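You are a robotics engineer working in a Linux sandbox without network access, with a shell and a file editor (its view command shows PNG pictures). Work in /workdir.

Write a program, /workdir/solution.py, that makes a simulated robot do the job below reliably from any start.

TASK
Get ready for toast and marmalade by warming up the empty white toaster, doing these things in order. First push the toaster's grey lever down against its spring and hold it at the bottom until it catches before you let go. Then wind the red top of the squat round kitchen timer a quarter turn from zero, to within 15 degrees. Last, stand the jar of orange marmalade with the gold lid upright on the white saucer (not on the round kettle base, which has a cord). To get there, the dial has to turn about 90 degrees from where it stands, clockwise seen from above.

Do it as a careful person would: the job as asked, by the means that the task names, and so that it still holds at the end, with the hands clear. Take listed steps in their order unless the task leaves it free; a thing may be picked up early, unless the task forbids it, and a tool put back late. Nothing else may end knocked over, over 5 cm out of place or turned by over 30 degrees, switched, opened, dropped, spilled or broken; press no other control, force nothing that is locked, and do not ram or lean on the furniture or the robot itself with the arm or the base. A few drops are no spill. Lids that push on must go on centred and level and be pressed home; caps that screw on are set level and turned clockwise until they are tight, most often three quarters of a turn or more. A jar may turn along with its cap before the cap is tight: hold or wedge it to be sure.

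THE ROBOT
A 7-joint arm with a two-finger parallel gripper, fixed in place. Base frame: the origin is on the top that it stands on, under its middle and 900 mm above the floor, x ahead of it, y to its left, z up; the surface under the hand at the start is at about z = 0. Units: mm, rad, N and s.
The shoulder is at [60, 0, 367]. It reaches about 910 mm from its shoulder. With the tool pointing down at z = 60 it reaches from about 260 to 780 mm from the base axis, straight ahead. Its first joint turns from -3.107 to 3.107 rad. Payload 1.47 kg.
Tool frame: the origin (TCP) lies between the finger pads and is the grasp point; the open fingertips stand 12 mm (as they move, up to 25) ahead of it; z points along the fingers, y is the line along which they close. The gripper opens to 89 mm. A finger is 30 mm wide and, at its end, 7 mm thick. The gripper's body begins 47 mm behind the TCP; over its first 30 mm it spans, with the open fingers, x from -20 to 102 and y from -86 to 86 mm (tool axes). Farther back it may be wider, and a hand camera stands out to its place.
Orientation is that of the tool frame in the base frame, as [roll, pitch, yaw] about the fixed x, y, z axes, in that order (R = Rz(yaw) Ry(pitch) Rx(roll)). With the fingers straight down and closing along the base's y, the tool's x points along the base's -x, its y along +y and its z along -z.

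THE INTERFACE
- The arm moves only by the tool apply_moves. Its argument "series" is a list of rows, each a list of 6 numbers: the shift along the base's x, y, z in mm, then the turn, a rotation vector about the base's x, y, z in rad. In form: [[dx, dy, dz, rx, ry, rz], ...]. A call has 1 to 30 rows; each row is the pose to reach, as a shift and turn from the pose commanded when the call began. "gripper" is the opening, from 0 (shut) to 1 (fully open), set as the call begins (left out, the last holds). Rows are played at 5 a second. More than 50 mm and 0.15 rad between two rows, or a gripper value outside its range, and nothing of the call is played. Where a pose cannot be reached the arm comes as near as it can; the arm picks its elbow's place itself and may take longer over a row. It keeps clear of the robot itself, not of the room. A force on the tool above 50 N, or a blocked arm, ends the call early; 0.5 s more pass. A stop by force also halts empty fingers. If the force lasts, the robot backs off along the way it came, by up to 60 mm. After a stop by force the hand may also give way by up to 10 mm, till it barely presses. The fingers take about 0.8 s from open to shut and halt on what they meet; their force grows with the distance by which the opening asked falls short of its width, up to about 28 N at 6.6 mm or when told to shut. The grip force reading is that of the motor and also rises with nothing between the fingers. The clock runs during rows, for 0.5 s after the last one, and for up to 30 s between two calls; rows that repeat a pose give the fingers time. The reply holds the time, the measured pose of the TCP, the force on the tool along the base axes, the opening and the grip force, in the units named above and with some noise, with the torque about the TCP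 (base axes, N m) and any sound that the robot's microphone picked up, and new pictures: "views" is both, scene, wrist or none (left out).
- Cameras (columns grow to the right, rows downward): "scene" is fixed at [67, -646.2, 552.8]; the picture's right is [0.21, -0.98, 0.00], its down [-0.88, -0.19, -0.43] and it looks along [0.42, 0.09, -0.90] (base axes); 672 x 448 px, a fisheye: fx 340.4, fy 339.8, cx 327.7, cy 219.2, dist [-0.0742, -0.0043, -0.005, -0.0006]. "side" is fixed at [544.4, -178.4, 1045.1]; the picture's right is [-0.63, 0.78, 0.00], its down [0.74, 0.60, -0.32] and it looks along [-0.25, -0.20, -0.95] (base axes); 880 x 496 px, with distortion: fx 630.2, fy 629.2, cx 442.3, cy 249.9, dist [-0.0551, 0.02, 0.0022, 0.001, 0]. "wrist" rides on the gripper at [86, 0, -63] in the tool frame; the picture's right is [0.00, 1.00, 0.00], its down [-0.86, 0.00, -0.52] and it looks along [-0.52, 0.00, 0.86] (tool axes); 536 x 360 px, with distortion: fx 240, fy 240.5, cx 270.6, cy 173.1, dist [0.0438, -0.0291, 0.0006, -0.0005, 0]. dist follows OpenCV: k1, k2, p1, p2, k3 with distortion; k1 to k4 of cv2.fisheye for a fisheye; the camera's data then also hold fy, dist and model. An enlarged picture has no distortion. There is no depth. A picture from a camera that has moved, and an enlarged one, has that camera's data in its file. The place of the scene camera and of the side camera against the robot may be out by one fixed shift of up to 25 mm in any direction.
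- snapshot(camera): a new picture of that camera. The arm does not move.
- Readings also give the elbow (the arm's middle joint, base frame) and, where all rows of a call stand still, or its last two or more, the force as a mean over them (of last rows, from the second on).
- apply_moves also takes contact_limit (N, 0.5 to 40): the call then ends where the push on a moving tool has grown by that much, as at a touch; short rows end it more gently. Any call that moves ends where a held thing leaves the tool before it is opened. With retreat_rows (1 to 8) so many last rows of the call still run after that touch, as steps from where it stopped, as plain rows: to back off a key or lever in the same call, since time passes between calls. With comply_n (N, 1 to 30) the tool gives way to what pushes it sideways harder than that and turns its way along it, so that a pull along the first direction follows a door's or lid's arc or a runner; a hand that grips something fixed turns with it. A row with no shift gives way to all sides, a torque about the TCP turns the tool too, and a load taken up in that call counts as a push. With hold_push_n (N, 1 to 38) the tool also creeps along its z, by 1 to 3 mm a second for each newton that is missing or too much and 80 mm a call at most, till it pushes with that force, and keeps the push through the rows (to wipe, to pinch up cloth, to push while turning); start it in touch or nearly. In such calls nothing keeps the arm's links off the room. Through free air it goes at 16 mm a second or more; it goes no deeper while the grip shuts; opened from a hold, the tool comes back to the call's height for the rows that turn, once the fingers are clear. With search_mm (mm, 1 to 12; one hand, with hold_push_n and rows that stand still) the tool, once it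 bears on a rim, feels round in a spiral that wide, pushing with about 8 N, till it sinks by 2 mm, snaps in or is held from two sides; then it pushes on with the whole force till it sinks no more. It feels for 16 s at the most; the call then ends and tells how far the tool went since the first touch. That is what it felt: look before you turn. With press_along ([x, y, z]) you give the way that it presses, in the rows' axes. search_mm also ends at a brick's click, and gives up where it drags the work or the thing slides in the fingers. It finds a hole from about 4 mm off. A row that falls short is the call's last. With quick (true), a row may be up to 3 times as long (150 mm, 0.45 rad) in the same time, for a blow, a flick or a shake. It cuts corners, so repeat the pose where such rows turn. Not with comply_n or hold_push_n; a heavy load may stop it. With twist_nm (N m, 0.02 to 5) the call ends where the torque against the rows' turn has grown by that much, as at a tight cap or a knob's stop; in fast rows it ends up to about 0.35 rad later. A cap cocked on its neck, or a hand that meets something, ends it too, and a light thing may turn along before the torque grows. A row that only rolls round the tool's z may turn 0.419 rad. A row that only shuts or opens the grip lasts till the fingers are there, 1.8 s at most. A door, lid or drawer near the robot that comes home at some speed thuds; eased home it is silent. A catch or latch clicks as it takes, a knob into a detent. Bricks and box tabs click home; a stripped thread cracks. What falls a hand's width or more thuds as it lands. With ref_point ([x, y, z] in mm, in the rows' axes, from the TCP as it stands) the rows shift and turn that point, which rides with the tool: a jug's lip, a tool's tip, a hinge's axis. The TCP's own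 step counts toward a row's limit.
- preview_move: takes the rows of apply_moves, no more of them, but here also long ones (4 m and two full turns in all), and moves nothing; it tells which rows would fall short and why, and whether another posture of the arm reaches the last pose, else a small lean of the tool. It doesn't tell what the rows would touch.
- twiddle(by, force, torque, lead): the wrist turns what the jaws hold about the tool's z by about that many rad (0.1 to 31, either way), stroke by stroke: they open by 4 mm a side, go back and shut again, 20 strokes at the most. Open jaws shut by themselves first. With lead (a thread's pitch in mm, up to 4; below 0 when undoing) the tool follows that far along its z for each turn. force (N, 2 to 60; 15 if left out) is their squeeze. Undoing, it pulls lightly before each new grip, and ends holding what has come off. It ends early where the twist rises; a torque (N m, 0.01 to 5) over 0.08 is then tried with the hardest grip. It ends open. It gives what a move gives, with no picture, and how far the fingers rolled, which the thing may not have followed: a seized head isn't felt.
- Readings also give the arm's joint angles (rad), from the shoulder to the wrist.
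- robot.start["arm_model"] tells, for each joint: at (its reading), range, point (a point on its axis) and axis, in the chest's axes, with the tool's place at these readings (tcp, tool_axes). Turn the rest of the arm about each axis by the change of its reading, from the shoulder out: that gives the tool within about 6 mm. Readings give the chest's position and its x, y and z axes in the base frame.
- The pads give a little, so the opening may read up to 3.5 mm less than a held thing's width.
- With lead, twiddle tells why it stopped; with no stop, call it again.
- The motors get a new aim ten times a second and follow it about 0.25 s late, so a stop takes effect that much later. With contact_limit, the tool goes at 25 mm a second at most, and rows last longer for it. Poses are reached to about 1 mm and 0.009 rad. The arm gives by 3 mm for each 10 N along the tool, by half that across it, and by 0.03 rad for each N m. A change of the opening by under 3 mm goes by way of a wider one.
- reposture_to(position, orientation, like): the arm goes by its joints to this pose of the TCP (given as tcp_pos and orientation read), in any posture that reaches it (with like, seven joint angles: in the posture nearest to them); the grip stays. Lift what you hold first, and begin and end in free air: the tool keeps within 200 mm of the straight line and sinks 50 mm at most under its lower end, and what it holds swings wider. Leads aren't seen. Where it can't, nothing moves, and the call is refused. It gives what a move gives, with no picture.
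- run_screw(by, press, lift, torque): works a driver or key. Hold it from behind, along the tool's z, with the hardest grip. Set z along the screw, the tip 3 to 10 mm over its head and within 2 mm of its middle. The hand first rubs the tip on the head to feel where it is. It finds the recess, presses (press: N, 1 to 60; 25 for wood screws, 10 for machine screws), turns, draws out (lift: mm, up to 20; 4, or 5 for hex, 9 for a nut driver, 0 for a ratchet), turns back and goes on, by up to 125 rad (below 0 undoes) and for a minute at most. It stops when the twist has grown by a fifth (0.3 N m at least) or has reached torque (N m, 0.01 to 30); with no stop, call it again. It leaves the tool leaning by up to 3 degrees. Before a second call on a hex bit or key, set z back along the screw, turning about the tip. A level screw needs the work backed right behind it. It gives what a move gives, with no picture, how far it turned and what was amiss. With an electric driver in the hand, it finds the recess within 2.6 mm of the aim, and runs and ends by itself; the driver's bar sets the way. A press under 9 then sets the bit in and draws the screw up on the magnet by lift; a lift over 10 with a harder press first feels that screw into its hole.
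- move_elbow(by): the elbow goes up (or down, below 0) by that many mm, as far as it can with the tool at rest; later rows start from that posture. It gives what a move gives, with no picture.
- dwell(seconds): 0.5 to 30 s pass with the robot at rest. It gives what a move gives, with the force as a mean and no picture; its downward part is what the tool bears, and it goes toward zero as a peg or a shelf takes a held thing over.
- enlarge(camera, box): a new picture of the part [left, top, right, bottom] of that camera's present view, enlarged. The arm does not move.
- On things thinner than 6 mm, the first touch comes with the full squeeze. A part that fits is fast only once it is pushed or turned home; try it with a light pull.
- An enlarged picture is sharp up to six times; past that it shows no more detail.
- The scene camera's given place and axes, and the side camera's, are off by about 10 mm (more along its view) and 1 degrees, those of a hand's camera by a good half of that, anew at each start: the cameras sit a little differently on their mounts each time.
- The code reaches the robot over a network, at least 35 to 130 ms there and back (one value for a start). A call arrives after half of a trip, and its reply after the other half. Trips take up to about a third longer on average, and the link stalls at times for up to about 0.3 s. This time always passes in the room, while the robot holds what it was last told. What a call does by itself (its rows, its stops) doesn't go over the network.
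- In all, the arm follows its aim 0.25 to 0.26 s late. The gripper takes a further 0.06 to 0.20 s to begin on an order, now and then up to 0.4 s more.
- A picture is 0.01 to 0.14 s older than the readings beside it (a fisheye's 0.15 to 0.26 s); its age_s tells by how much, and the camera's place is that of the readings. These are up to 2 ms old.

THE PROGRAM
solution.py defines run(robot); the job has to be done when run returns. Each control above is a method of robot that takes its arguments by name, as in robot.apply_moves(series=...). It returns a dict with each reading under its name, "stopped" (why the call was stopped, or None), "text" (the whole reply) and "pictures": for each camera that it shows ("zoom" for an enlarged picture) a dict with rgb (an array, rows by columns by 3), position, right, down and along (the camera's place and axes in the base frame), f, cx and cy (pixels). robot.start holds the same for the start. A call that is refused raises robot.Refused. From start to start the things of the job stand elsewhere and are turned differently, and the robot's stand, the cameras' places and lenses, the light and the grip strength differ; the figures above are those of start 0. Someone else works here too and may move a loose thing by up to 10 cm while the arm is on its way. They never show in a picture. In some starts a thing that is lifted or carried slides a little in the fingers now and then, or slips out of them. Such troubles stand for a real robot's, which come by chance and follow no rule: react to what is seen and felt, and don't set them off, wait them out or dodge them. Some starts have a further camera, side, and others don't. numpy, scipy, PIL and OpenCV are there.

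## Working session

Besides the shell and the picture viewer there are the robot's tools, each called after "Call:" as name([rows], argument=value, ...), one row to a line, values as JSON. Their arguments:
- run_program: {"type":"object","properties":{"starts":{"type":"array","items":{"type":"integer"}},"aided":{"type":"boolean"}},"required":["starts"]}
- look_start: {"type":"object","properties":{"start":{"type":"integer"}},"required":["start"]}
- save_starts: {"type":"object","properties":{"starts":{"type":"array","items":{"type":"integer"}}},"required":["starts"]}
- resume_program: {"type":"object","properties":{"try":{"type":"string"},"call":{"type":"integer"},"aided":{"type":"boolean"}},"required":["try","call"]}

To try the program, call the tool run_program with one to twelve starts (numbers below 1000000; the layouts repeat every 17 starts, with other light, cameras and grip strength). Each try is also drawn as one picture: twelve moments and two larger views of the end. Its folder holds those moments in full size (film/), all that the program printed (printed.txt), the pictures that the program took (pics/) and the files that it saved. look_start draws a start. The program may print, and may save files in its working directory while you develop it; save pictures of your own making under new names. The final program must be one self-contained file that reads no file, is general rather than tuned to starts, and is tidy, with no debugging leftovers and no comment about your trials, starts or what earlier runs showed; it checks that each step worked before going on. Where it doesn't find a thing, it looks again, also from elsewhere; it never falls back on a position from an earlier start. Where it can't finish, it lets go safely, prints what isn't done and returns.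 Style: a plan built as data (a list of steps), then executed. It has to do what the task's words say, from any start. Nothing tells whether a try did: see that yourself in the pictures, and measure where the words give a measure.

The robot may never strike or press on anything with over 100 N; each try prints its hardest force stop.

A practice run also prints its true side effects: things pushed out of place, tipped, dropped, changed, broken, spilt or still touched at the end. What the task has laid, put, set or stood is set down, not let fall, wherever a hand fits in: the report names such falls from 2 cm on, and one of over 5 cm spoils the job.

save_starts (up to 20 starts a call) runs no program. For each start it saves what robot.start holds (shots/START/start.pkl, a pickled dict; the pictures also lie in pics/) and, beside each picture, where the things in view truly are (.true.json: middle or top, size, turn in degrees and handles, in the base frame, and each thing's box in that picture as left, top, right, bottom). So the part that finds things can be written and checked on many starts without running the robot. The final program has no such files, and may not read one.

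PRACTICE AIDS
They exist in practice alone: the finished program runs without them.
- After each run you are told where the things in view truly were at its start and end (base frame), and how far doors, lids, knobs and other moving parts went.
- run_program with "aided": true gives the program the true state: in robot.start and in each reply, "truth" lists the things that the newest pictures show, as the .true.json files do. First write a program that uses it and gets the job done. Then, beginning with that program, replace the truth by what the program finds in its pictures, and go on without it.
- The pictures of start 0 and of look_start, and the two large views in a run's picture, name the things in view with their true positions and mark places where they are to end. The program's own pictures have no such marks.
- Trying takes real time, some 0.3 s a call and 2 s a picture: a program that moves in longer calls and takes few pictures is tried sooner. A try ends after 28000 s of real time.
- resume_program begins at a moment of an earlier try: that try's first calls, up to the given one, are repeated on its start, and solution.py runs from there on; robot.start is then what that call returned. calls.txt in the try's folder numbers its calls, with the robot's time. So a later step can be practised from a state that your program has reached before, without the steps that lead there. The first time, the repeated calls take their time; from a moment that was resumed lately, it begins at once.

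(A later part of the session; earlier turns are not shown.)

```bash
cd /workdir/dev && ls && cat build.sh && wc -l p1_vision.py p2_arm.py p3_steps.py
```

```text
build.sh
cases1.py
ds.py
exp_lean.py
exp_time.py
explore1.py
explore2.py
explore3.py
faults.py
final.py
geo.py
lib1.py
m.png
m1.png
m2.png
m3.png
m4.png
m5.png
mock.py
mont.py
mounts.py
old_final.py
p1_v1.bak
p1_v2.bak
p1_v3.bak
p1_v4.bak
p1_vision.py
p2_arm.py
p2_v1.bak
p2_v2.bak
p2_v3.bak
p2_v4.bak
p3_steps.py
p3_v1.bak
p3_v2.bak
p3_v3.bak
p3_v4.bak
rearrange.py
shim.py
sides.pkl
sub.py
summ.py
t1.py
t10.py
t11.py
t12.py
t13.py
t14.py
t15.py
t16.py
t2.py
t20.py
t21.py
t22.py
t23.py
t3.py
t30.py
t31.py
t32.py
t33.py
t34.py
t35.py
t36.py
t37.py
t38.py
t4.py
t5.py
t6.py
t7.py
t8.py
t9.py
table1.py
table2.py
table3.py
table4.py
tl.py
#!/bin/bash
# build.sh [debug|faults TABLE.py]
cd /workdir/dev
cat p1_vision.py p2_arm.py p3_steps.py > final.py
if [ "$1" = debug ]; then cat final.py shim.py > ../solution.py
elif [ "$1" = faults ]; then cat final.py shim.py > ../solution.py; sed -e "/#FAULTS#/r $2" faults.py >> ../solution.py
elif [ "$1" = cases ]; then cat final.py shim.py > ../solution.py; sed -e "/#CASES#/r $2" rearrange.py >> ../solution.py
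else cp final.py ../solution.py; fi
python3 -m py_compile ../solution.py && wc -l ../solution.py; rm -rf ../__pycache__
  472 p1_vision.py
  239 p2_arm.py
  424 p3_steps.py
 1135 total
```

```bash
cd /workdir/dev && cat p3_steps.py
```

```text
# ---------------------------------------------------------------- step: find the things

def lookouts(job, sightings):
    """Poses to search from: rolling on the spot until the toaster or the saucer
    has been sighted, then over the stretch of counter that leads to them."""
    here = job.arm.pose.position

    def leads():
        turns = [wrap(bearing(place) - bearing(here)) for place in sightings["toaster"] + sightings["saucer"]]
        return [turn for turn in turns if abs(turn) < 90]

    for roll in (-155.0, -80.0, 0.0, 80.0, 155.0):
        if not leads():
            yield Pose(here, bearing(here) + roll)
    if leads():
        toward = bearing(here) + np.percentile(leads(), 25)
        for swing, distance, height, roll, tilt in LOOKOUTS:
            position = at_height(SHOULDER, height) + distance * direction(toward + swing)
            yield Pose(position, toward + swing + roll, tilt * direction(0.0))


def survey(job):
    sightings = {name: [] for name in BULK}

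    def sight(view):
        for name in BULK:
            sightings[name] += find(view, name, SHOULDER, 950.0)
            place = agreed(sightings[name])
            if place is not None:
                job.places[name] = place

    for view in job.start_views:
        sight(view)
    for count, pose in enumerate(lookouts(job, sightings), 1):
        job.arm.swing_to(pose)
        job.views.append(job.arm.look())
        sight(job.views[-1])
        if count >= 4 and all(name in job.places for name in NEEDED):
            return


def check_found(job):
    for name in NEEDED:
        if name not in job.places:
            raise Trouble(f"the {name} is not to be seen")
    for name in ("toaster", "saucer", "jar"):
        job.inspect(name)
    job.calibrate()


# ---------------------------------------------------------------- step: learn the timer's scale

def side_pose(job, roll, start):
    """The pose that has the hand's camera over that side of the timer. From a start over the timer that
    takes only a roll, unless the arm needs the hand turned about the camera to reach there."""
    over = Pose(at_height(job.places["timer"], DIAL_VIEW_Z), start.heading)
    straight = (start if start.is_near(over, 8.0, 2.0) else over).rolled_to(roll)

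    def askew(angle):
        pose = straight.turned(angle)
        return pose.shifted(straight.carries(CAMERA) - pose.carries(CAMERA))

    def cost(angle):
        return abs(angle) + 3 * job.crowding([askew(angle)]) + 10 * out_of_reach(askew(angle), spare=10.0)

    return askew(min((angle for angle in range(-60, 61, 10) if abs(roll + angle) <= MAX_ROLL), key=cost))


def read_side(job):
    """The side of the timer under the hand, unrolled; None if the timer doesn't show."""
    view = job.arm.look()
    job.views.append(view)
    if not job.track(view, "timer"):
        return None
    close = job.arm.zoom(view, job.places["timer"] + 42 * UP, 48.0)
    return unroll_timer(close, job.places["timer"]) if job.track(close, "timer", reach=10.0) else None


def learn_scale(job):
    arm, rolls = job.arm, range(150, -151, -60)
    job.approach("timer", lambda job: [side_pose(job, rolls[0], arm.pose)] * 2, watch=["jar"])
    sides, first_place = [], job.places["timer"]
    for roll in rolls:
        if sides:
            arm.move(side_pose(job, roll, arm.pose))
        sides.append(read_side(job))
        if sides[-1] is None or apart(first_place, job.places["timer"]) > 20:
            raise Trouble("the timer is no longer under the hand")
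    inks, facings, marks = map(np.array, zip(*sides))
    weights = facings[:, None, :] ** 6 + 1e-9
    job.index, job.index_seen_at = index_azimuth(marks.max(axis=0)), job.places["timer"]
    if job.index is not None:
        job.scale = np.roll((inks * weights).sum(axis=0) / weights.sum(axis=0), -round(job.index), axis=1)
    job.calibrate()


def check_scale(job):
    if job.scale is None:
        raise Trouble("the timer's index mark is not to be seen")


# ---------------------------------------------------------------- step: latch the lever

def lever_poses(toaster):
    """The pose from which the lever shows, and that in which the shut fingertips lie on it."""
    inward = direction(toaster[2])
    on_top = Pose(at_height(toaster, LEVER_TOP) - LEVER_AHEAD * inward, toaster[2] - 90, 40 * direction(90.0))
    on_top = on_top.shifted(-on_top.axes @ SHUT_FINGERTIP)
    return on_top.shifted(90 * UP - 45 * inward), on_top


def press_lever(job):
    arm = job.arm
    job.inspect("toaster")
    toaster = job.places["toaster"]
    hover, on_top = lever_poses(toaster)
    arm.grip(0.0)
    job.travel(hover)
    if any(apart(place, toaster) > 10 for place in find(arm.look(), "toaster", toaster, 135.0)):
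        raise Trouble("the toaster has been moved")
    arm.move(on_top.shifted(8 * UP), step=35.0)
    arm.feel(on_top.shifted(-(LEVER_TRAVEL + 10) * UP), force=14.0)
    bottom, job.latched_at = arm.pose, arm.time
    arm.move(*[bottom] * LEVER_HOLD_ROWS, bottom.shifted(25 * UP - 6 * direction(toaster[2])), hover)


def check_lever(job):
    if slit_showing(job.arm.look(), job.places["toaster"]) < 0.85:
        raise Trouble("the lever has not stayed down")


# ---------------------------------------------------------------- step: wind the timer

def index_roll(job):
    """The roll at which the hand's camera faces the timer's index mark."""
    return float(np.clip(wrap(job.index - bearing(job.places["timer"])), -MAX_ROLL, MAX_ROLL))


def dial_poses(job):
    """Over the timer and round its dial, headed so that the whole turn clears its neighbours."""
    timer, turn = job.places["timer"], WIND - job.wound

    def grip(roll):
        return Pose(at_height(timer, DIAL_GRIP_Z), bearing(timer) + roll)

    def cost(roll):
        sweep = [grip(roll - part * turn) for part in np.linspace(0, 1, 7)]
        rolling = abs(roll - job.arm.pose.roll) + 0.5 * abs(roll - turn - index_roll(job))
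        return rolling + 30 * job.crowding(sweep, skip=["timer"]) + 100 * max(map(out_of_reach, sweep))

    rolls = [roll for roll in np.arange(-MAX_ROLL, MAX_ROLL + 1, 10.0) if abs(roll - turn) <= MAX_ROLL]
    best = grip(min(rolls, key=cost))
    return best.at_least(DIAL_CLOSE_Z), best


def wind_timer(job):
    """Turn the dial by what is still missing, pressing down so that the timer's body stays put,
    then rise to where the index mark shows."""
    arm = job.arm
    grip = job.approach("timer", dial_poses, watch=["jar"])
    if abs(WIND - job.wound) > WIND_TOLERANCE:
        if arm.feel(grip, force=6.0):
            raise Trouble("the fingers met something beside the dial")
        around, pressing = arm.pose, arm.pose.shifted(-DIAL_PRESS * UP)
        try:
            arm.move(around, pressing, pressing, pressing.turned(job.wound - WIND), roll_step=13.0, gripper=0.0)
        finally:
            if abs(arm.width - 2 * BULK["timer"].radius) < 4:
                job.wound -= around.turn_to(arm.pose)
    above, facing = arm.pose.at_least(DIAL_VIEW_Z), index_roll(job)
    reading = side_pose(job, np.clip(above.roll, facing - 30, facing + 30), above)
    arm.move(arm.pose, above, reading, gripper=1.0)


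def check_timer(job):
    """Read the dial's scale against the index mark, rolling round to wherever that shows."""
    arm = job.arm
    for roll in (None, index_roll(job), 135.0, 45.0, -45.0, -135.0):
        if roll is not None:
            arm.move(side_pose(job, roll, arm.pose))
        side = read_side(job)
        if side is None:
            raise Trouble("the timer is no longer under the hand")
        ink, facing, mark = side
        index = index_azimuth(mark)
        if index is None:
            continue
        # The numerals look much alike, so the reading is sought near the hand's turn, less what
        # the timer's body has turned along; the mark tells that unless the timer has been moved.
        timer = job.places["timer"]
        along = wrap(job.index - index) if apart(timer, job.index_seen_at) < 15 else 0.0
        turns = round(job.wound - along) + np.arange(-25, 26)
        scores = scale_agreement(job.scale, np.roll(ink, -round(index), axis=1), np.roll(facing, -round(index)), turns)
        if scores.max() > 0.5:
            job.index, job.index_seen_at, job.wound = index, timer, float(turns[np.argmax(scores)])
            if abs(WIND - job.wound) > WIND_TOLERANCE:
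                raise Trouble(f"the timer reads {job.wound:.0f} degrees")
            return
    raise Trouble("the timer's scale cannot be read")


# ---------------------------------------------------------------- step: stand the jar on the saucer

JAR_HANG = Pose(np.zeros(3), 0.0, JAR_TILT * direction(0.0)).axes.T @ [JAR_GRIP_SHORT, 0.0, -JAR_GRIP_Z]


def holding(foot, hang, swing):
    """The pose that has the jar's foot at that place, headed that far off the arm's own heading."""
    pose = Pose(foot, bearing(foot) + swing, JAR_TILT * direction(0.0))
    return pose.shifted(-pose.axes @ hang)


def above_jar(grip):
    return grip.shifted(75 * UP - 25 * direction(grip.heading))


def best_swing(job, foot, hang):
    """The least swing at which the arm reaches a jar standing there and the hand clears its neighbours."""
    def cost(swing):
        pose = holding(foot, hang, swing)
        poses = [pose, above_jar(pose)]
        return abs(swing) + 3 * job.crowding(poses, skip=["jar"]) + 10 * max(map(out_of_reach, poses))

    return min(np.arange(-60.0, 61.0, 5.0), key=cost)


def jar_poses(job):
    """Over the jar and round its body. The hand leans along with a jar that leans, so as to right it."""
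    jar = job.places["jar"]
    grip = holding(jar, JAR_HANG, best_swing(job, jar, JAR_HANG))
    grip = Pose(grip.position - (BULK["jar"].height - JAR_GRIP_Z) * np.radians(job.lean), grip.heading,
                grip.lean - job.lean @ direction(grip.heading) * direction(0.0))
    return above_jar(grip), grip


def look_at_load(job):
    """See how the jar hangs now and where the saucer is; gives the jar's foot and whether the saucer showed."""
    pose, view = job.arm.pose, job.arm.look()
    foot = find_jar_near(view, pose.carries(job.hang))
    if foot is None or job.arm.width < 50:
        raise Trouble("the jar does not hang in the fingers as it should")
    job.hang = pose.axes.T @ (foot - pose.position)
    return foot, job.track(view, "saucer")


def grip_jar(job):
    job.arm.grip(0.0)
    if abs(job.arm.width - 2 * BULK["jar"].radius) > 6:
        raise Trouble("the fingers did not close on the jar")
    job.hang, job.lean = JAR_HANG, np.zeros(3)


def lower_jar(job):
    """Lower the jar until it bears on something; gives its foot."""
    arm = job.arm
    arm.feel(arm.pose.shifted(-(max(arm.pose.carries(job.hang)[2], 0.0) + 12) * UP), force=3.0)
    return look_at_load(job)[0]


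def set_jar_down(job):
    """Stand the jar where it is or, if that is on a rim, on the way back to where it stood; gives its foot."""
    foot = lower_jar(job)
    for _ in range(3):
        if foot[2] > STANDING_Z:
            lifted = job.arm.pose.shifted(25 * UP)
            job.arm.move(lifted, lifted.shifted(60 * direction(azimuth(job.places["jar"] - foot))))
            foot = lower_jar(job)
    return foot


def renew_grip(job):
    """Stand the jar, which has slid, and take it by its body again."""
    print("The jar has slid in the fingers; taking a new grip.")
    arm = job.arm
    foot = at_height(set_jar_down(job), 0.0)
    job.places["jar"], job.hang = foot, None
    arm.move(arm.pose, holding(foot, JAR_HANG, wrap(arm.pose.heading - bearing(foot))), step=20.0, gripper=1.0)
    grip_jar(job)


def short_of_saucer(job, foot, distance):
    """The pose that has the jar at crossing height, that far from the saucer's middle on the foot's side."""
    saucer = job.places["saucer"]
    place = at_height(saucer, CROSSING_Z) + distance * direction(azimuth(foot - saucer))
    return holding(place, job.hang, best_swing(job, saucer, job.hang))


def way_to_saucer(job, foot):
    """Stops that lift the jar and carry it round what is in its way, low where the counter is bare, to just
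    short of the saucer. Detours go to the toaster's side rather than toward the counter's edge."""
    start, saucer = job.arm.pose, job.places["saucer"]
    end = short_of_saucer(job, foot, 0.0)
    swings = wrap(end.heading - bearing(saucer)), wrap(start.heading - bearing(foot))
    along = direction(azimuth(saucer - foot))
    inward = np.cross(UP, along)
    inward *= np.sign(inward @ (job.places["toaster"] - foot))
    girth = BULK["jar"].radius * direction(np.arange(0.0, 360.0, 30.0))
    body = np.vstack([HAND, job.hang + girth @ start.axes])
    abreast = foot + along * np.clip(along @ (job.places["timer"] - foot), 0, apart(foot, saucer))

    def stops(height, detour):
        corners = [foot, abreast + detour * inward] if detour else [foot]
        if apart(corners[-1], saucer) > NEAR_SAUCER:
            back = direction(azimuth(corners[-1] - saucer))
            corners += [saucer + (BESIDE_SAUCER + 30) * back, saucer + BESIDE_SAUCER * back]
        heights = [height] * (len(corners) - 1) + [CROSSING_Z]
        left = [apart(corner, saucer) for corner in corners]
        return [holding(at_height(corner, z), job.hang, swing)
                for corner, z, swing in zip(corners, heights, np.interp(left, [0, left[0]], swings))]

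    def cost(choice):
        height, detour = choice
        crowding = job.crowding(way_through(*stops(*choice), end), body, skip=["jar", "saucer"])
        return 20 * crowding + max(detour, -5 * detour) + 2 * height

    choices = product(CARRY_HEIGHTS, (0, -20, 20, 40, 60, 80, 110, 140, 180))
    return stops(*min(choices, key=cost))


def carry_jar(job):
    """Bring the jar over the saucer's middle leg by leg, with a look at both before each. There is
    no halt over the rim, where a jar that slips would topple, but one soon after it, so that a jar
    that has slid down cannot be dragged far against the saucer."""
    for legs in range(16):
        foot, saucer_shows = look_at_load(job)
        left = apart(foot, job.places["saucer"])
        if legs and left < CENTRED:
            return
        if left > OVER_SAUCER and np.linalg.norm(job.hang - JAR_HANG) > 15:
            renew_grip(job)
        elif left > NEAR_SAUCER or foot[2] < CROSSING_Z - 5:
            job.arm.move(*way_to_saucer(job, foot), step=35.0)
        elif left < OVER_SAUCER:
            job.arm.move(short_of_saucer(job, foot, 0.0), step=35.0)
        elif saucer_shows:
            job.arm.move(short_of_saucer(job, foot, INSIDE_RIM))
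        else:
            let_go(job)
            job.inspect("saucer")
            raise Trouble("the saucer is not where it was")
    raise Trouble("the jar does not get to the saucer")


def move_jar(job):
    job.arm.move(job.approach("jar", jar_poses, watch=["timer", "saucer"]), step=28.0)
    grip_jar(job)
    carry_jar(job)
    if lower_jar(job)[2] > STANDING_Z:
        raise Trouble("the jar does not come down in the saucer's well")
    release(job, back=1.5)


def check_jar(job):
    """See aslant that the jar is on the saucer and how it stands. One that leans a little,
    on the slope round the well, is stood anew if the toaster leaves time for that."""
    view = job.arm.look()
    if not job.track(view, "saucer"):
        view = job.inspect("saucer")
    close = job.arm.zoom(view, job.places["saucer"] + 75 * UP, 85.0)
    feet = [foot for each in (close, view) for foot in find_coloured(each, "jar", SAUCER_WELL.height)
            if apart(foot, job.places["saucer"]) < ON_SAUCER]
    if not feet:
        raise Trouble("the jar does not stand on the saucer")
    job.places["jar"], job.lean = at_height(feet[0], 0.0), lid_lean(close, feet[0])
    lean, in_time = np.linalg.norm(job.lean), job.arm.time + RESEATING_S < job.latched_at + TOASTING_S
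    if lean > (LEVEL if in_time else UPRIGHT):
        raise Trouble(f"the jar leans by {lean:.0f} degrees")
    if lean > LEVEL:
        print(f"The jar is left leaning by {lean:.0f} degrees.")


# ---------------------------------------------------------------- the plan

def release(job, back=0.35):
    """Open the fingers where they are and draw the hand up and back."""
    arm = job.arm
    if job.hang is not None:
        job.places["jar"], job.hang = at_height(arm.pose.carries(job.hang), 0.0), None
    rise, ahead = max(0.0, TRAVEL_Z - arm.pose.position[2]), at_height(arm.pose.axes[:, 2], 0.0)
    clear = arm.pose.shifted(rise * (UP - back * ahead))
    if 20 < arm.width < 80:
        arm.move(arm.pose, clear, gripper=1.0)
    elif rise > 10:
        arm.move(clear)


def let_go(job):
    """After any trouble: set down what is held and get the hand clear."""
    holds_jar = job.hang is not None and job.arm.width > 50
    for action in [set_jar_down, release] if holds_jar else [release]:
        try:
            action(job)
        except (Trouble, job.arm.robot.Refused) as trouble:
            print(f"While letting go: {trouble}")


Step = namedtuple("Step", "goal act check tries")
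PLAN = [
    Step("find the toaster, the timer, the jar and the saucer", survey, check_found, tries=2),
    Step("learn the timer's scale at zero", learn_scale, check_scale, tries=3),
    Step("push the toaster's lever down until it catches", press_lever, check_lever, tries=4),
    Step("wind the timer a quarter turn", wind_timer, check_timer, tries=5),
    Step("stand the jar on the saucer", move_jar, check_jar, tries=6),
]


def run(robot):
    job = Job(robot)
    for number, step in enumerate(PLAN):
        for _ in range(step.tries):
            try:
                step.act(job)
                step.check(job)
            except (Trouble, robot.Refused) as trouble:
                print(f"Trying to {step.goal}: {trouble}")
                let_go(job)
            else:
                print(f"Done: {step.goal}.")
                break
        else:
            print("Not done: " + "; ".join(later.goal for later in PLAN[number:]) + ".")
            return
```

```bash
cd /workdir/dev && cat p1_vision.py
```

```text
"""Warm up the toaster, wind the kitchen timer a quarter turn, stand the marmalade on the saucer.

The toaster pops up by itself and the timer runs down, so everything is found and
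measured first; the three actions then follow each other with short looks between.
Lengths are in mm and angles in degrees unless a name says otherwise.
"""
from collections import namedtuple
from itertools import combinations, product, takewhile

import cv2
import numpy as np
from scipy.optimize import least_squares
from scipy.spatial.transform import Rotation

UP = np.array([0.0, 0.0, 1.0])

# The robot. Places on the hand are in the tool frame; a box is its low and its high corner.
SHOULDER = np.array([60.0, 0.0, 367.0])
CAMERA, CAMERA_AIM = np.array([86.0, 0.0, -63.0]), np.array([-0.517, 0.0, 0.856])
WRIST = np.array([-76.0, 0.0, -247.0])
SHUT_FINGERTIP = np.array([0.0, 7.0, 24.5])
HAND_BOXES = [
    ((-15, 44, -15), (15, 60, 18)), ((-15, -60, -15), (15, -44, 18)),    # fingers
    ((-18, 44, -47), (18, 80, -20)), ((-18, -80, -47), (18, -44, -20)),  # their links
    ((-20, -86, -77), (20, 86, -47)), ((20, -30, -95), (102, 30, -47)),  # body and camera
    ((-42, -42, -290), (42, 42, -95)), ((-120, -42, -290), (-42, 42, -205)),
]
MAX_ROLL = 160.0                # of the hand against the arm, either way
WRIST_RANGE = (205.0, 637.0)    # least distance from the first joint's axis, greatest from the shoulder

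# The things. An outline is a list of (height, radius) rings; a bulk is an upright box
# with half its length and width given, grown all round by a radius.
Ring = namedtuple("Ring", "height radius")
Bulk = namedtuple("Bulk", "height radius length width", defaults=(0.0, 0.0))
BULK = {
    "toaster": Bulk(190.0, 25.0, 110.0, 53.0),
    "timer": Bulk(62.0, 31.0),
    "jar": Bulk(107.0, 36.0),
    "saucer": Bulk(20.0, 75.0),
    "kettle base": Bulk(23.0, 92.0),
    "bottle": Bulk(215.0, 45.0),
}
NEEDED = ("toaster", "timer", "jar", "saucer")
DIAL_OUTLINE = [(48.5, 31.2), (53.0, 30.4), (57.5, 27.2), (62.0, 21.5)]
LID_OUTLINE = [(95.0, 27.0), (102.0, 28.3), (107.0, 29.3)]
LID_GROOVE = Ring(107.0, 23.9)
CAP_OUTLINE = [(182.0, 33.5), (195.0, 33.5), (206.0, 32.0)]
SAUCER_RIM, SAUCER_WELL = Ring(17.0, 72.0), Ring(5.0, 40.0)
KETTLE_RADII = (76.0, 90.0)
SLOT_Z, SLOT_LENGTH, SLOT_WIDTH, SLOT_SPACING = 177.0, 137.0, 28.0, 60.0
LEVER_AHEAD, FACE_AHEAD = 152.0, 133.5      # from the middle of the bread slots
LEVER_TOP, LEVER_TRAVEL = 148.0, 58.0
SLIT_HEIGHTS = np.arange(102.0, 142.0)      # of the slit that the lever hides while it is up
INDEX_HEIGHTS = np.arange(24.0, 31.1, 1.0)  # of the red mark on the timer's body
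SCALE_HEIGHTS = np.arange(36.0, 47.1, 0.5)  # of the printed band on its dial
EDGE_INSET = 1.4                            # pixels by which a colour patch ends short of its rim

# The job.
WIND, WIND_TOLERANCE = 93.0, 8.0            # a little over a quarter turn, as the timer runs down
TRAVEL_Z = 195.0
LEVER_HOLD_ROWS = 3                         # still rows with the lever at the bottom
DIAL_GRIP_Z, DIAL_CLOSE_Z, DIAL_VIEW_Z = 60.0, 88.0, 175.0
DIAL_PRESS = 5.0                            # how much deeper the hand aims while it turns the dial
JAR_GRIP_Z, JAR_TILT = 72.0, 50.0
JAR_GRIP_SHORT = 7.0                        # of the jar's axis, which keeps the palm off the lid
CARRY_HEIGHTS = (15.0, 40.0)                # of the jar's foot over the bare counter, and over flat things
CROSSING_Z = 34.0                           # of its foot over the saucer
STANDING_Z = 11.0                           # a foot that bears higher than this is on a rim
BESIDE_SAUCER, INSIDE_RIM = 128.0, 36.0     # the jar's two halts, as distances from the saucer's middle
NEAR_SAUCER, OVER_SAUCER = 173.0, 95.0      # between these the saucer shows well beyond the held jar
CENTRED, ON_SAUCER = 8.0, 20.0              # of its lid over the saucer's middle: as aimed for, and at most
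LEVEL, UPRIGHT = 3.2, 12.0                  # its lean: more than flat in the saucer's well, and at most
TOASTING_S, RESEATING_S = 47.0, 14.0        # how long the lever stays down, and a jar takes to stand anew
LOOKOUTS = [                                # swing, distance from the shoulder, height, roll, tilt
    (0, 440, 400, 0, 31), (6, 520, 390, 0, 60), (-6, 430, 360, 75, 12), (0, 400, 360, -75, 12),
    (0, 420, 430, -155, 0), (-15, 520, 400, 0, 55), (0, 520, 400, 155, 0), (8, 340, 400, 0, 10),
]


class Trouble(Exception):
    """A try at a step went wrong; the message says how."""


def direction(angle):
    """The level unit vector at that azimuth (or one for each of many)."""
    a = np.radians(angle)
    return np.stack([np.cos(a), np.sin(a), np.zeros_like(a)], axis=-1)


def azimuth(vector):
    return float(np.degrees(np.arctan2(vector[1], vector[0])))


def wrap(angle):
    return (angle + 180.0) % 360.0 - 180.0


def at_height(point, z):
    return np.array([point[0], point[1], z], dtype=float)


def apart(a, b):
    """Distance seen from above."""
    return float(np.hypot(a[0] - b[0], a[1] - b[1]))


def bearing(point):
    """The azimuth of a point, seen from the arm's first joint."""
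    return azimuth(point - SHOULDER)


# ---------------------------------------------------------------- cameras

class View:
    """A picture with its camera; a mount correction (shift, turn in rad) may be put on it."""

    def __init__(self, picture, mount=np.zeros(6)):
        self.rgb = np.ascontiguousarray(picture["rgb"], dtype=np.uint8)
        self.f = float(picture["f"])
        self.matrix = np.array([[self.f, 0, picture["cx"]],
                                [0, picture.get("fy", self.f), picture["cy"]], [0, 0, 1.0]])
        self.dist = np.array(picture.get("dist", np.zeros(5)), dtype=float)
        self.fisheye = picture.get("model") == "fisheye"
        self.given_origin = np.array(picture["position"], dtype=float)
        axes = np.column_stack([picture["right"], picture["down"], picture["along"]])
        self.given_axes = Rotation.from_matrix(axes).as_matrix()
        self.remount(mount)

    def remount(self, mount):
        self.origin = self.given_origin + self.given_axes @ mount[:3]
        self.axes = self.given_axes @ Rotation.from_rotvec(mount[3:]).as_matrix()

    def own_rays(self, pixels):
        """Unit rays in the camera's own axes."""
        undistort = cv2.fisheye.undistortPoints if self.fisheye else cv2.undistortPoints
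        flat = undistort(np.array(pixels, dtype=float).reshape(-1, 1, 2), self.matrix, self.dist)
        rays = np.column_stack([flat.reshape(-1, 2), np.ones(len(flat))])
        return rays / np.linalg.norm(rays, axis=1, keepdims=True)

    def rays(self, pixels):
        return self.own_rays(pixels) @ self.axes.T

    def project(self, points):
        """Pixels of points, and which of them fall in the picture."""
        local = (np.asarray(points, dtype=float) - self.origin) @ self.axes
        depth = np.maximum(local[..., 2], 1e-3)
        x, y = local[..., 0] / depth, local[..., 1] / depth
        r2 = x * x + y * y
        k = self.dist
        if self.fisheye:
            r = np.sqrt(r2) + 1e-9
            t2 = np.arctan(r) ** 2
            gain = np.arctan(r) / r * (1 + t2 * (k[0] + t2 * (k[1] + t2 * (k[2] + t2 * k[3]))))
            x, y, valid = x * gain, y * gain, r2 < 9
        else:
            valid = r2 < 2.2
            r2 = np.minimum(r2, 2.2)
            gain = 1 + r2 * (k[0] + r2 * (k[1] + r2 * k[4]))
            x, y = (x * gain + 2 * k[2] * x * y + k[3] * (r2 + 2 * x * x),
                    y * gain + 2 * k[3] * x * y + k[2] * (r2 + 2 * y * y))
        pixels = np.stack([x, y], axis=-1) * np.diag(self.matrix)[:2] + self.matrix[:2, 2]
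        size = np.array(self.rgb.shape[1::-1])
        return pixels, valid & np.all((pixels >= 1) & (pixels <= size - 2), axis=-1)

    def sample(self, points):
        """Colours at a rows-by-columns array of points, and which of them are in the picture."""
        pixels, inside = self.project(points)
        pixels = np.where(inside[..., None], pixels, 0).astype(np.float32)
        colours = cv2.remap(self.rgb, pixels[..., 0], pixels[..., 1], cv2.INTER_LINEAR)
        return colours.astype(np.float32), inside

    def plan(self, centre, half, z, step):
        """The level plane at height z seen from above: its points, colours and visibility."""
        ticks = np.arange(-half, half + step / 2, step)
        x, y = np.meshgrid(centre[0] + ticks, centre[1] + ticks)
        points = np.stack([x, y, np.full_like(x, z)], axis=-1)
        return (points, *self.sample(points))


def calibrate_mount(views):
    """How the hand's camera really sits: the correction that makes rays to matched spots meet."""
    sift = cv2.SIFT_create(contrastThreshold=0.015)
    spots = []
    for view in views:
        keys, codes = sift.detectAndCompute(cv2.cvtColor(view.rgb, cv2.COLOR_RGB2GRAY), None)
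        spots.append((view.own_rays([k.pt for k in keys]), codes) if len(keys) > 2 else None)
    pairs = []
    for i, j in combinations(range(len(views)), 2):
        if spots[i] and spots[j] and np.linalg.norm(views[i].given_origin - views[j].given_origin) > 40:
            for best, second in cv2.BFMatcher().knnMatch(spots[i][1], spots[j][1], k=2):
                if best.distance < 0.75 * second.distance:
                    pairs.append((i, j, spots[i][0][best.queryIdx], spots[j][0][best.trainIdx]))
    if len(pairs) < 40:
        raise Trouble("the hand's pictures have too little in common to calibrate its camera")
    first, second, first_rays, second_rays = map(np.array, zip(*pairs))
    given_axes = np.array([view.given_axes for view in views])
    given_origins = np.array([view.given_origin for view in views])

    def misses(mount):
        """By how many pixels each pair of rays misses, and how far off they pass each other."""
        axes = given_axes @ Rotation.from_rotvec(mount[3:]).as_matrix()
        origins = given_origins + given_axes @ mount[:3]
        a = np.einsum("nij,nj->ni", axes[first], first_rays)
        b = np.einsum("nij,nj->ni", axes[second], second_rays)
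        base = origins[second] - origins[first]
        across_a, across_b, normal = np.cross(base, a), np.cross(base, b), np.cross(a, b)
        miss = views[0].f * np.sum(across_a * b, 1) / np.sqrt(np.sum(across_a ** 2 + across_b ** 2, 1))
        ranges = np.minimum(np.sum(across_a * normal, 1), np.sum(across_b * normal, 1))
        return miss, ranges / (np.sum(normal ** 2, 1) + 1e-12)

    mount, spread = np.zeros(6), np.array([6.0, 6.0, 6.0, 0.01, 0.01, 0.01])
    for gate, scale in ((20.0, 3.0), (4.0, 1.0), (2.0, 0.5)):
        miss, ranges = misses(mount)
        use = (np.abs(miss) < gate) & (ranges > 140) & (ranges < 3000)
        mount = least_squares(lambda m: np.append(misses(m)[0][use], 0.3 * m / spread), mount,
                              loss="cauchy", f_scale=scale, x_scale=spread).x
    return mount


# ---------------------------------------------------------------- finding things

def balanced(rgb):
    """The colour channels, scaled so that the counter and the like come out white."""
    rgb = cv2.GaussianBlur(rgb, (0, 0), 0.7).astype(np.float32)
    some = rgb[::4, ::4].reshape(-1, 3)
    pale = some[(some.min(1) > 0.62 * some.max(1)) & (some.max(1) < 250)]
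    if len(pale) < 200:
        pale = some
    white = np.median(pale[pale.sum(1) >= np.median(pale.sum(1))], axis=0)
    return np.moveaxis(rgb / np.maximum(white, 1.0), -1, 0)


def is_red(r, g, b):
    return (r > 1.6 * g) & (r > 0.16) & (g - b < 0.13 * (r - b))


def is_gold(r, g, b):
    return (b < 0.58 * g) & (r > 0.16) & (g - b > 0.5 * (r - b)) & (r > 0.98 * g)


def is_blue(r, g, b):
    return (b > 1.9 * r) & (b > 1.35 * g) & (b > 0.2)


COLOURED = {"timer": (is_red, DIAL_OUTLINE), "jar": (is_gold, LID_OUTLINE), "bottle": (is_blue, CAP_OUTLINE)}


def patch_edges(view, colour):
    """The edge pixels of each patch of that colour, less those on the picture's border."""
    mask = colour(*balanced(view.rgb)).astype(np.uint8)
    mask = cv2.morphologyEx(mask, cv2.MORPH_CLOSE, np.ones((3, 3), np.uint8))
    mask = cv2.morphologyEx(mask, cv2.MORPH_OPEN, np.ones((3, 3), np.uint8))
    size = np.array(mask.shape[::-1])
    for contour in cv2.findContours(mask, cv2.RETR_EXTERNAL, cv2.CHAIN_APPROX_NONE)[0]:
        edge = contour[:, 0, :].astype(float)
        edge = edge[np.all((edge > 1) & (edge < size - 2), axis=1)]
        if len(edge) >= 30 and cv2.contourArea(contour) > 100:
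            yield edge[::len(edge) // 120 + 1], cv2.contourArea(contour)


def fit_outline(view, edge, outline, guess, free_height=False):
    """The foot of the upright round thing with that outline, and the share of its girth that fits."""
    rays = view.rays(edge)
    rays[:, 2] = np.minimum(rays[:, 2], -0.05)
    heights, radii = np.array(outline).T

    def spokes(foot):
        reach = (heights[:, None] + (foot[2] if free_height else guess[2]) - view.origin[2]) / rays[:, 2]
        offsets = view.origin[:2] + reach[..., None] * rays[:, :2] - foot[:2]
        gaps = (np.linalg.norm(offsets, axis=-1) - radii[:, None]) * view.f / np.abs(reach)
        return gaps.min(axis=0) + EDGE_INSET, offsets[len(heights) // 2]

    foot = np.array(guess[:3 if free_height else 2], dtype=float)
    girth = view.f * radii.max() / np.linalg.norm(at_height(guess, guess[2] + heights[0]) - view.origin)
    for scale in (0.15 * girth, 1.0):
        foot = least_squares(lambda p: spokes(p)[0], foot, loss="cauchy", f_scale=scale, max_nfev=25).x
    gaps, offsets = spokes(foot)
    good = offsets[np.abs(gaps) < 1.5 + 0.03 * girth]
    sectors = np.unique(np.floor(np.degrees(np.arctan2(good[:, 1], good[:, 0])) / 15))
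    return (foot if free_height else at_height(foot, guess[2])), len(sectors) / 24


def find_coloured(view, name, z=0.0):
    """Where things with the top of the timer, the jar or the bottle stand, if they stand at height z."""
    colour, outline = COLOURED[name]
    height, radius = outline[len(outline) // 2]
    found = []
    for edge, area in patch_edges(view, colour):
        ray = view.rays([(edge.min(axis=0) + edge.max(axis=0)) / 2])[0]
        reach = (z + height - view.origin[2]) / min(ray[2], -1e-3)
        if ray[2] > -0.3 or not 0 < reach < 1600:
            continue
        if not 0.3 < area / (np.pi * (view.f * radius / reach) ** 2) < 3.5:
            continue
        foot, share = fit_outline(view, edge, outline, at_height(view.origin + reach * ray, z))
        if share >= 0.55:
            found.append(foot)
    return found


def find_jar_near(view, guess):
    """The foot of the jar that is near the guess, at whatever height it stands or hangs; None if not seen."""
    edges = sorted(patch_edges(view, is_gold), key=lambda patch: -patch[1])
    for edge, _ in edges[:2]:
        foot, share = fit_outline(view, edge, LID_OUTLINE, guess, free_height=True)
        if share >= 0.4 and apart(foot, guess) < 35 and abs(foot[2] - guess[2]) < 60:
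            return foot
    return None


def lid_lean(view, foot):
    """Which way and by how much the jar leans, from the oval of the groove on its lid: a level vector as
    long as that angle. The groove shows dark, or as a glint on the far side. Zero if none shows."""
    top, spokes = foot + LID_GROOVE.height * UP, direction(np.arange(0.0, 360.0, 4.0))
    points = top + (LID_GROOVE.radius + np.arange(-7.0, 4.5, 0.2))[None, :, None] * spokes[:, None, :]
    red = cv2.GaussianBlur(np.log(view.sample(points)[0][..., 0] + 10), (0, 0), 1.0)
    dark, glint = (cv2.morphologyEx(red, way, np.ones((1, 11), np.uint8))
                   for way in (cv2.MORPH_BLACKHAT, cv2.MORPH_TOPHAT))
    groove = np.maximum(dark, glint * (spokes @ (top - view.origin) > 0)[:, None])
    rays = points[np.arange(len(spokes)), groove.argmax(axis=1)] - view.origin

    def misses(guess):
        middle, normal = top + at_height(guess[:2], 0.0) - view.origin, at_height(np.radians(guess[2:]), 1.0)
        hits = rays * (middle @ normal / (rays @ normal))[:, None]
        return np.linalg.norm(hits - middle, axis=1) - LID_GROOVE.radius

    fit = least_squares(misses, np.zeros(4), loss="cauchy", f_scale=0.4)
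    return at_height(fit.x[2:], 0.0) if np.mean(np.abs(fit.fun) < 0.6) > 0.45 else np.zeros(3)


def ring_scores(grey, inside, radii):
    """For each radius (in cells), how well the edges round each cell follow a circle: 0 to 1."""
    grey = cv2.GaussianBlur(np.log(grey + 10), (0, 0), 0.8)
    slope = cv2.Sobel(grey, cv2.CV_32F, 1, 0) + 1j * cv2.Sobel(grey, cv2.CV_32F, 0, 1)
    field = slope ** 2 / (np.abs(slope) ** 2 + 0.15 ** 2)
    field *= cv2.erode(inside.astype(np.uint8), np.ones((7, 7), np.uint8))
    for radius in radii:
        ticks = np.arange(-int(radius) - 3, int(radius) + 4)
        spoke = ticks[None, :] + 1j * ticks[:, None]
        weight = np.exp(-0.5 * ((np.abs(spoke) - radius) / 0.8) ** 2)
        kernel = weight / weight.sum() * np.exp(2j * np.angle(spoke))
        yield sum(cv2.filter2D(part(field).astype(np.float32), -1, part(kernel).astype(np.float32),
                               borderType=cv2.BORDER_CONSTANT) for part in (np.real, np.imag))


def fit_saucer_rim(view, guess):
    """The saucer's middle from where its white glaze ends, and the share of the rim that fits."""
    z, radius = SAUCER_RIM
    spokes = direction(np.arange(0.0, 360.0, 3.0))
    middle, share = np.array(guess[:2], dtype=float), 0.0
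    for half in (7.0, 3.5):
        steps = np.arange(radius + 1 - half, radius + 1 + half, 0.5)
        colours, inside = view.sample(at_height(middle, z) + steps[None, :, None] * spokes[:, None, :])
        blue = cv2.GaussianBlur(colours[..., 2], (5, 1), 1.0)
        fall = (blue[:, :-2] - blue[:, 2:]) / (blue[:, :-2] + 30)
        use = inside.all(axis=1) & (fall.max(axis=1) > 0.02) & (blue[:, 0] > 0.55 * np.percentile(blue[:, 0], 85))
        if use.sum() < 15:
            return at_height(middle, 0.0), 0.0
        first = np.argmax(fall > 0.6 * fall.max(axis=1, keepdims=True), axis=1)
        rim = (middle + steps[first + 1, None] * spokes[:, :2])[use]
        fit = least_squares(lambda p: np.append(np.linalg.norm(rim - p[:2], axis=1) - p[2], 2 * (p[2] - radius)),
                            [*middle, radius], loss="cauchy", f_scale=1.0, max_nfev=25)
        middle, share = fit.x[:2], np.sum(np.abs(fit.fun[:-1]) < 1.5) / len(spokes)
    return at_height(middle, 0.0), share


def find_disc(view, name, centre, half):
    """The saucers (a rim round a well) or the kettle bases (two rims round a flat) in that square."""
    step = 2.0
    points, colours, inside = view.plan(centre, half, SAUCER_RIM.height, step)
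    grey = colours.mean(axis=-1)
    radii = [SAUCER_WELL.radius, *([SAUCER_RIM.radius] if name == "saucer" else KETTLE_RADII)]
    well, *rims = ring_scores(grey, inside, np.array(radii) / step)
    if name == "saucer":
        score = rims[0] * (cv2.dilate(well, np.ones((7, 7), np.uint8)) > 0.33)
    else:
        score = np.min(rims, axis=0) * (cv2.dilate(well, np.ones((31, 31), np.uint8)) < 0.33)
    white = colours.min(axis=-1) * inside
    brim = cv2.circle(np.zeros((71, 71), np.float32), (35, 35), round(56 / step), 1.0, round(20 / step))
    pale = cv2.filter2D(white, -1, brim / brim.sum()) > 0.33 * np.percentile(white, 98)
    peaks = pale & (score > 0.4) & (score >= cv2.dilate(score, np.ones((41, 41), np.uint8)))
    found = [at_height(point, 0.0) for point in points[peaks][np.argsort(-score[peaks])][:3]]
    if name == "saucer":
        found = [middle for middle, share in (fit_saucer_rim(view, point) for point in found) if share >= 0.4]
    return found


def find_toasters(view, centre, half):
    """Pairs of dark bread slots in that square, as (x, y, azimuth from the lever's end to the far end)."""
    step = 1.5
    points, colours, inside = view.plan(centre, half, SLOT_Z, step)
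    grey = np.where(inside, colours.mean(axis=-1), 0).astype(np.uint8)
    around = cv2.morphologyEx(grey, cv2.MORPH_CLOSE, np.ones((31, 31), np.uint8))
    for darkness in (0.5, 0.35, 0.2):
        dark = ((grey < darkness * around) & (around > 30) & inside).astype(np.uint8)
        dark = cv2.morphologyEx(dark, cv2.MORPH_OPEN, np.ones((5, 5), np.uint8))
        count, labels, stats, _ = cv2.connectedComponentsWithStats(dark)
        slots = []
        for label in range(1, count):
            if 0.6 < stats[label, cv2.CC_STAT_AREA] * step ** 2 / (SLOT_LENGTH * SLOT_WIDTH) < 1.5:
                cells = points[labels == label][:, :2]
                spread, axes = np.linalg.eigh(np.cov(cells.T))
                width, length = np.sqrt(12 * spread)
                if abs(length - SLOT_LENGTH) < 12 and abs(width - SLOT_WIDTH) < 7:
                    slots.append((cells.mean(axis=0), axes[:, 1]))
        for (a, along_a), (b, along_b) in combinations(slots, 2):
            middle = (a + b) / 2
            along = along_a + along_b * np.sign(along_a @ along_b)
            along *= np.sign(along @ middle) / np.linalg.norm(along)
            if abs(along_a @ along_b) > 0.99 and abs(apart(a, b) - SLOT_SPACING) < 7 and abs((a - b) @ along) < 10:
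                return [np.array([*middle, azimuth(along)])]
    return []


def find(view, name, centre, reach):
    """The places of that kind of thing that the picture shows within reach of the centre."""
    if name in COLOURED:
        found = find_coloured(view, name)
    elif name == "toaster":
        found = find_toasters(view, centre, reach + 100)
    else:
        found = find_disc(view, name, centre, reach + 100)
    return [place for place in found if apart(place, centre) < reach and apart(place, SHOULDER) > 180]


def agreed(sightings):
    """The place on which most sightings agree; None unless at least two do."""
    groups = [[b for b in sightings if apart(a, b) < 50] for a in sightings]
    largest = max(groups, key=len, default=[])
    return np.median(largest, axis=0) if len(largest) >= 2 else None


def slit_showing(view, toaster):
    """How much shows of the dark slit above a lever that is down: 0 to 1."""
    face = at_height(toaster, 0.0) - FACE_AHEAD * direction(toaster[2])
    sideways = np.arange(-12.0, 12.1, 0.5)[None, :, None] * direction(toaster[2] + 90)
    colours, inside = view.sample(face + SLIT_HEIGHTS[:, None, None] * UP + sideways)
    grey = colours.mean(axis=-1)
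    beside = np.minimum(grey[:, :8].max(axis=1), grey[:, -8:].max(axis=1))
    return float(np.mean(inside.all(axis=1) & (grey[:, 8:-8].min(axis=1) < 0.4 * beside)))


def unroll_timer(view, timer):
    """The timer's side, a column for each degree of azimuth: the ink on its scale,
    how squarely each column is seen, and how much each looks like the red index mark."""
    angles = np.arange(360.0)
    heights = np.concatenate([INDEX_HEIGHTS, SCALE_HEIGHTS])
    ring = timer + BULK["timer"].radius * direction(angles)
    colours, inside = view.sample(ring[None, :, :] + heights[:, None, None] * UP)
    facing = np.clip(1 - np.abs(wrap(angles - azimuth(view.origin - timer))) / 58, 0, 1) * inside.all(axis=0)
    body, band = colours[:len(INDEX_HEIGHTS)], colours[len(INDEX_HEIGHTS):, :, 0]
    paper = cv2.morphologyEx(np.tile(band, 3), cv2.MORPH_CLOSE, np.ones((1, 21), np.uint8))[:, 360:720]
    redness = np.median((body[..., 0] - body[..., 1]) / (body[..., 0] + body[..., 1] + 10), axis=0)
    mark = (redness - np.maximum(np.roll(redness, 7), np.roll(redness, -7))) * (facing > 0.1)
    return 1 - band / np.maximum(paper, 1.0), facing, mark


def index_azimuth(mark):
    """Where the index mark is, or None if it doesn't show."""
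    if mark.max() < 0.06:
        return None
    near = np.argmax(mark) + np.arange(-3, 4)
    return float(np.average(near, weights=np.maximum(mark[near % 360], 0)))


def scale_agreement(reference, ink, facing, turns):
    """How well the ink that is seen agrees with the reference, turned clockwise by each of the turns."""
    seen = facing > 0.15
    shown = cv2.GaussianBlur(ink, (0, 0), 1.0)[:, seen].ravel()
    reference = cv2.GaussianBlur(np.tile(reference, 3), (0, 0), 1.0)[:, 360:720]
    return np.array([np.corrcoef(np.roll(reference, -turn, axis=1)[:, seen].ravel(), shown)[0, 1]
                     for turn in turns])
```

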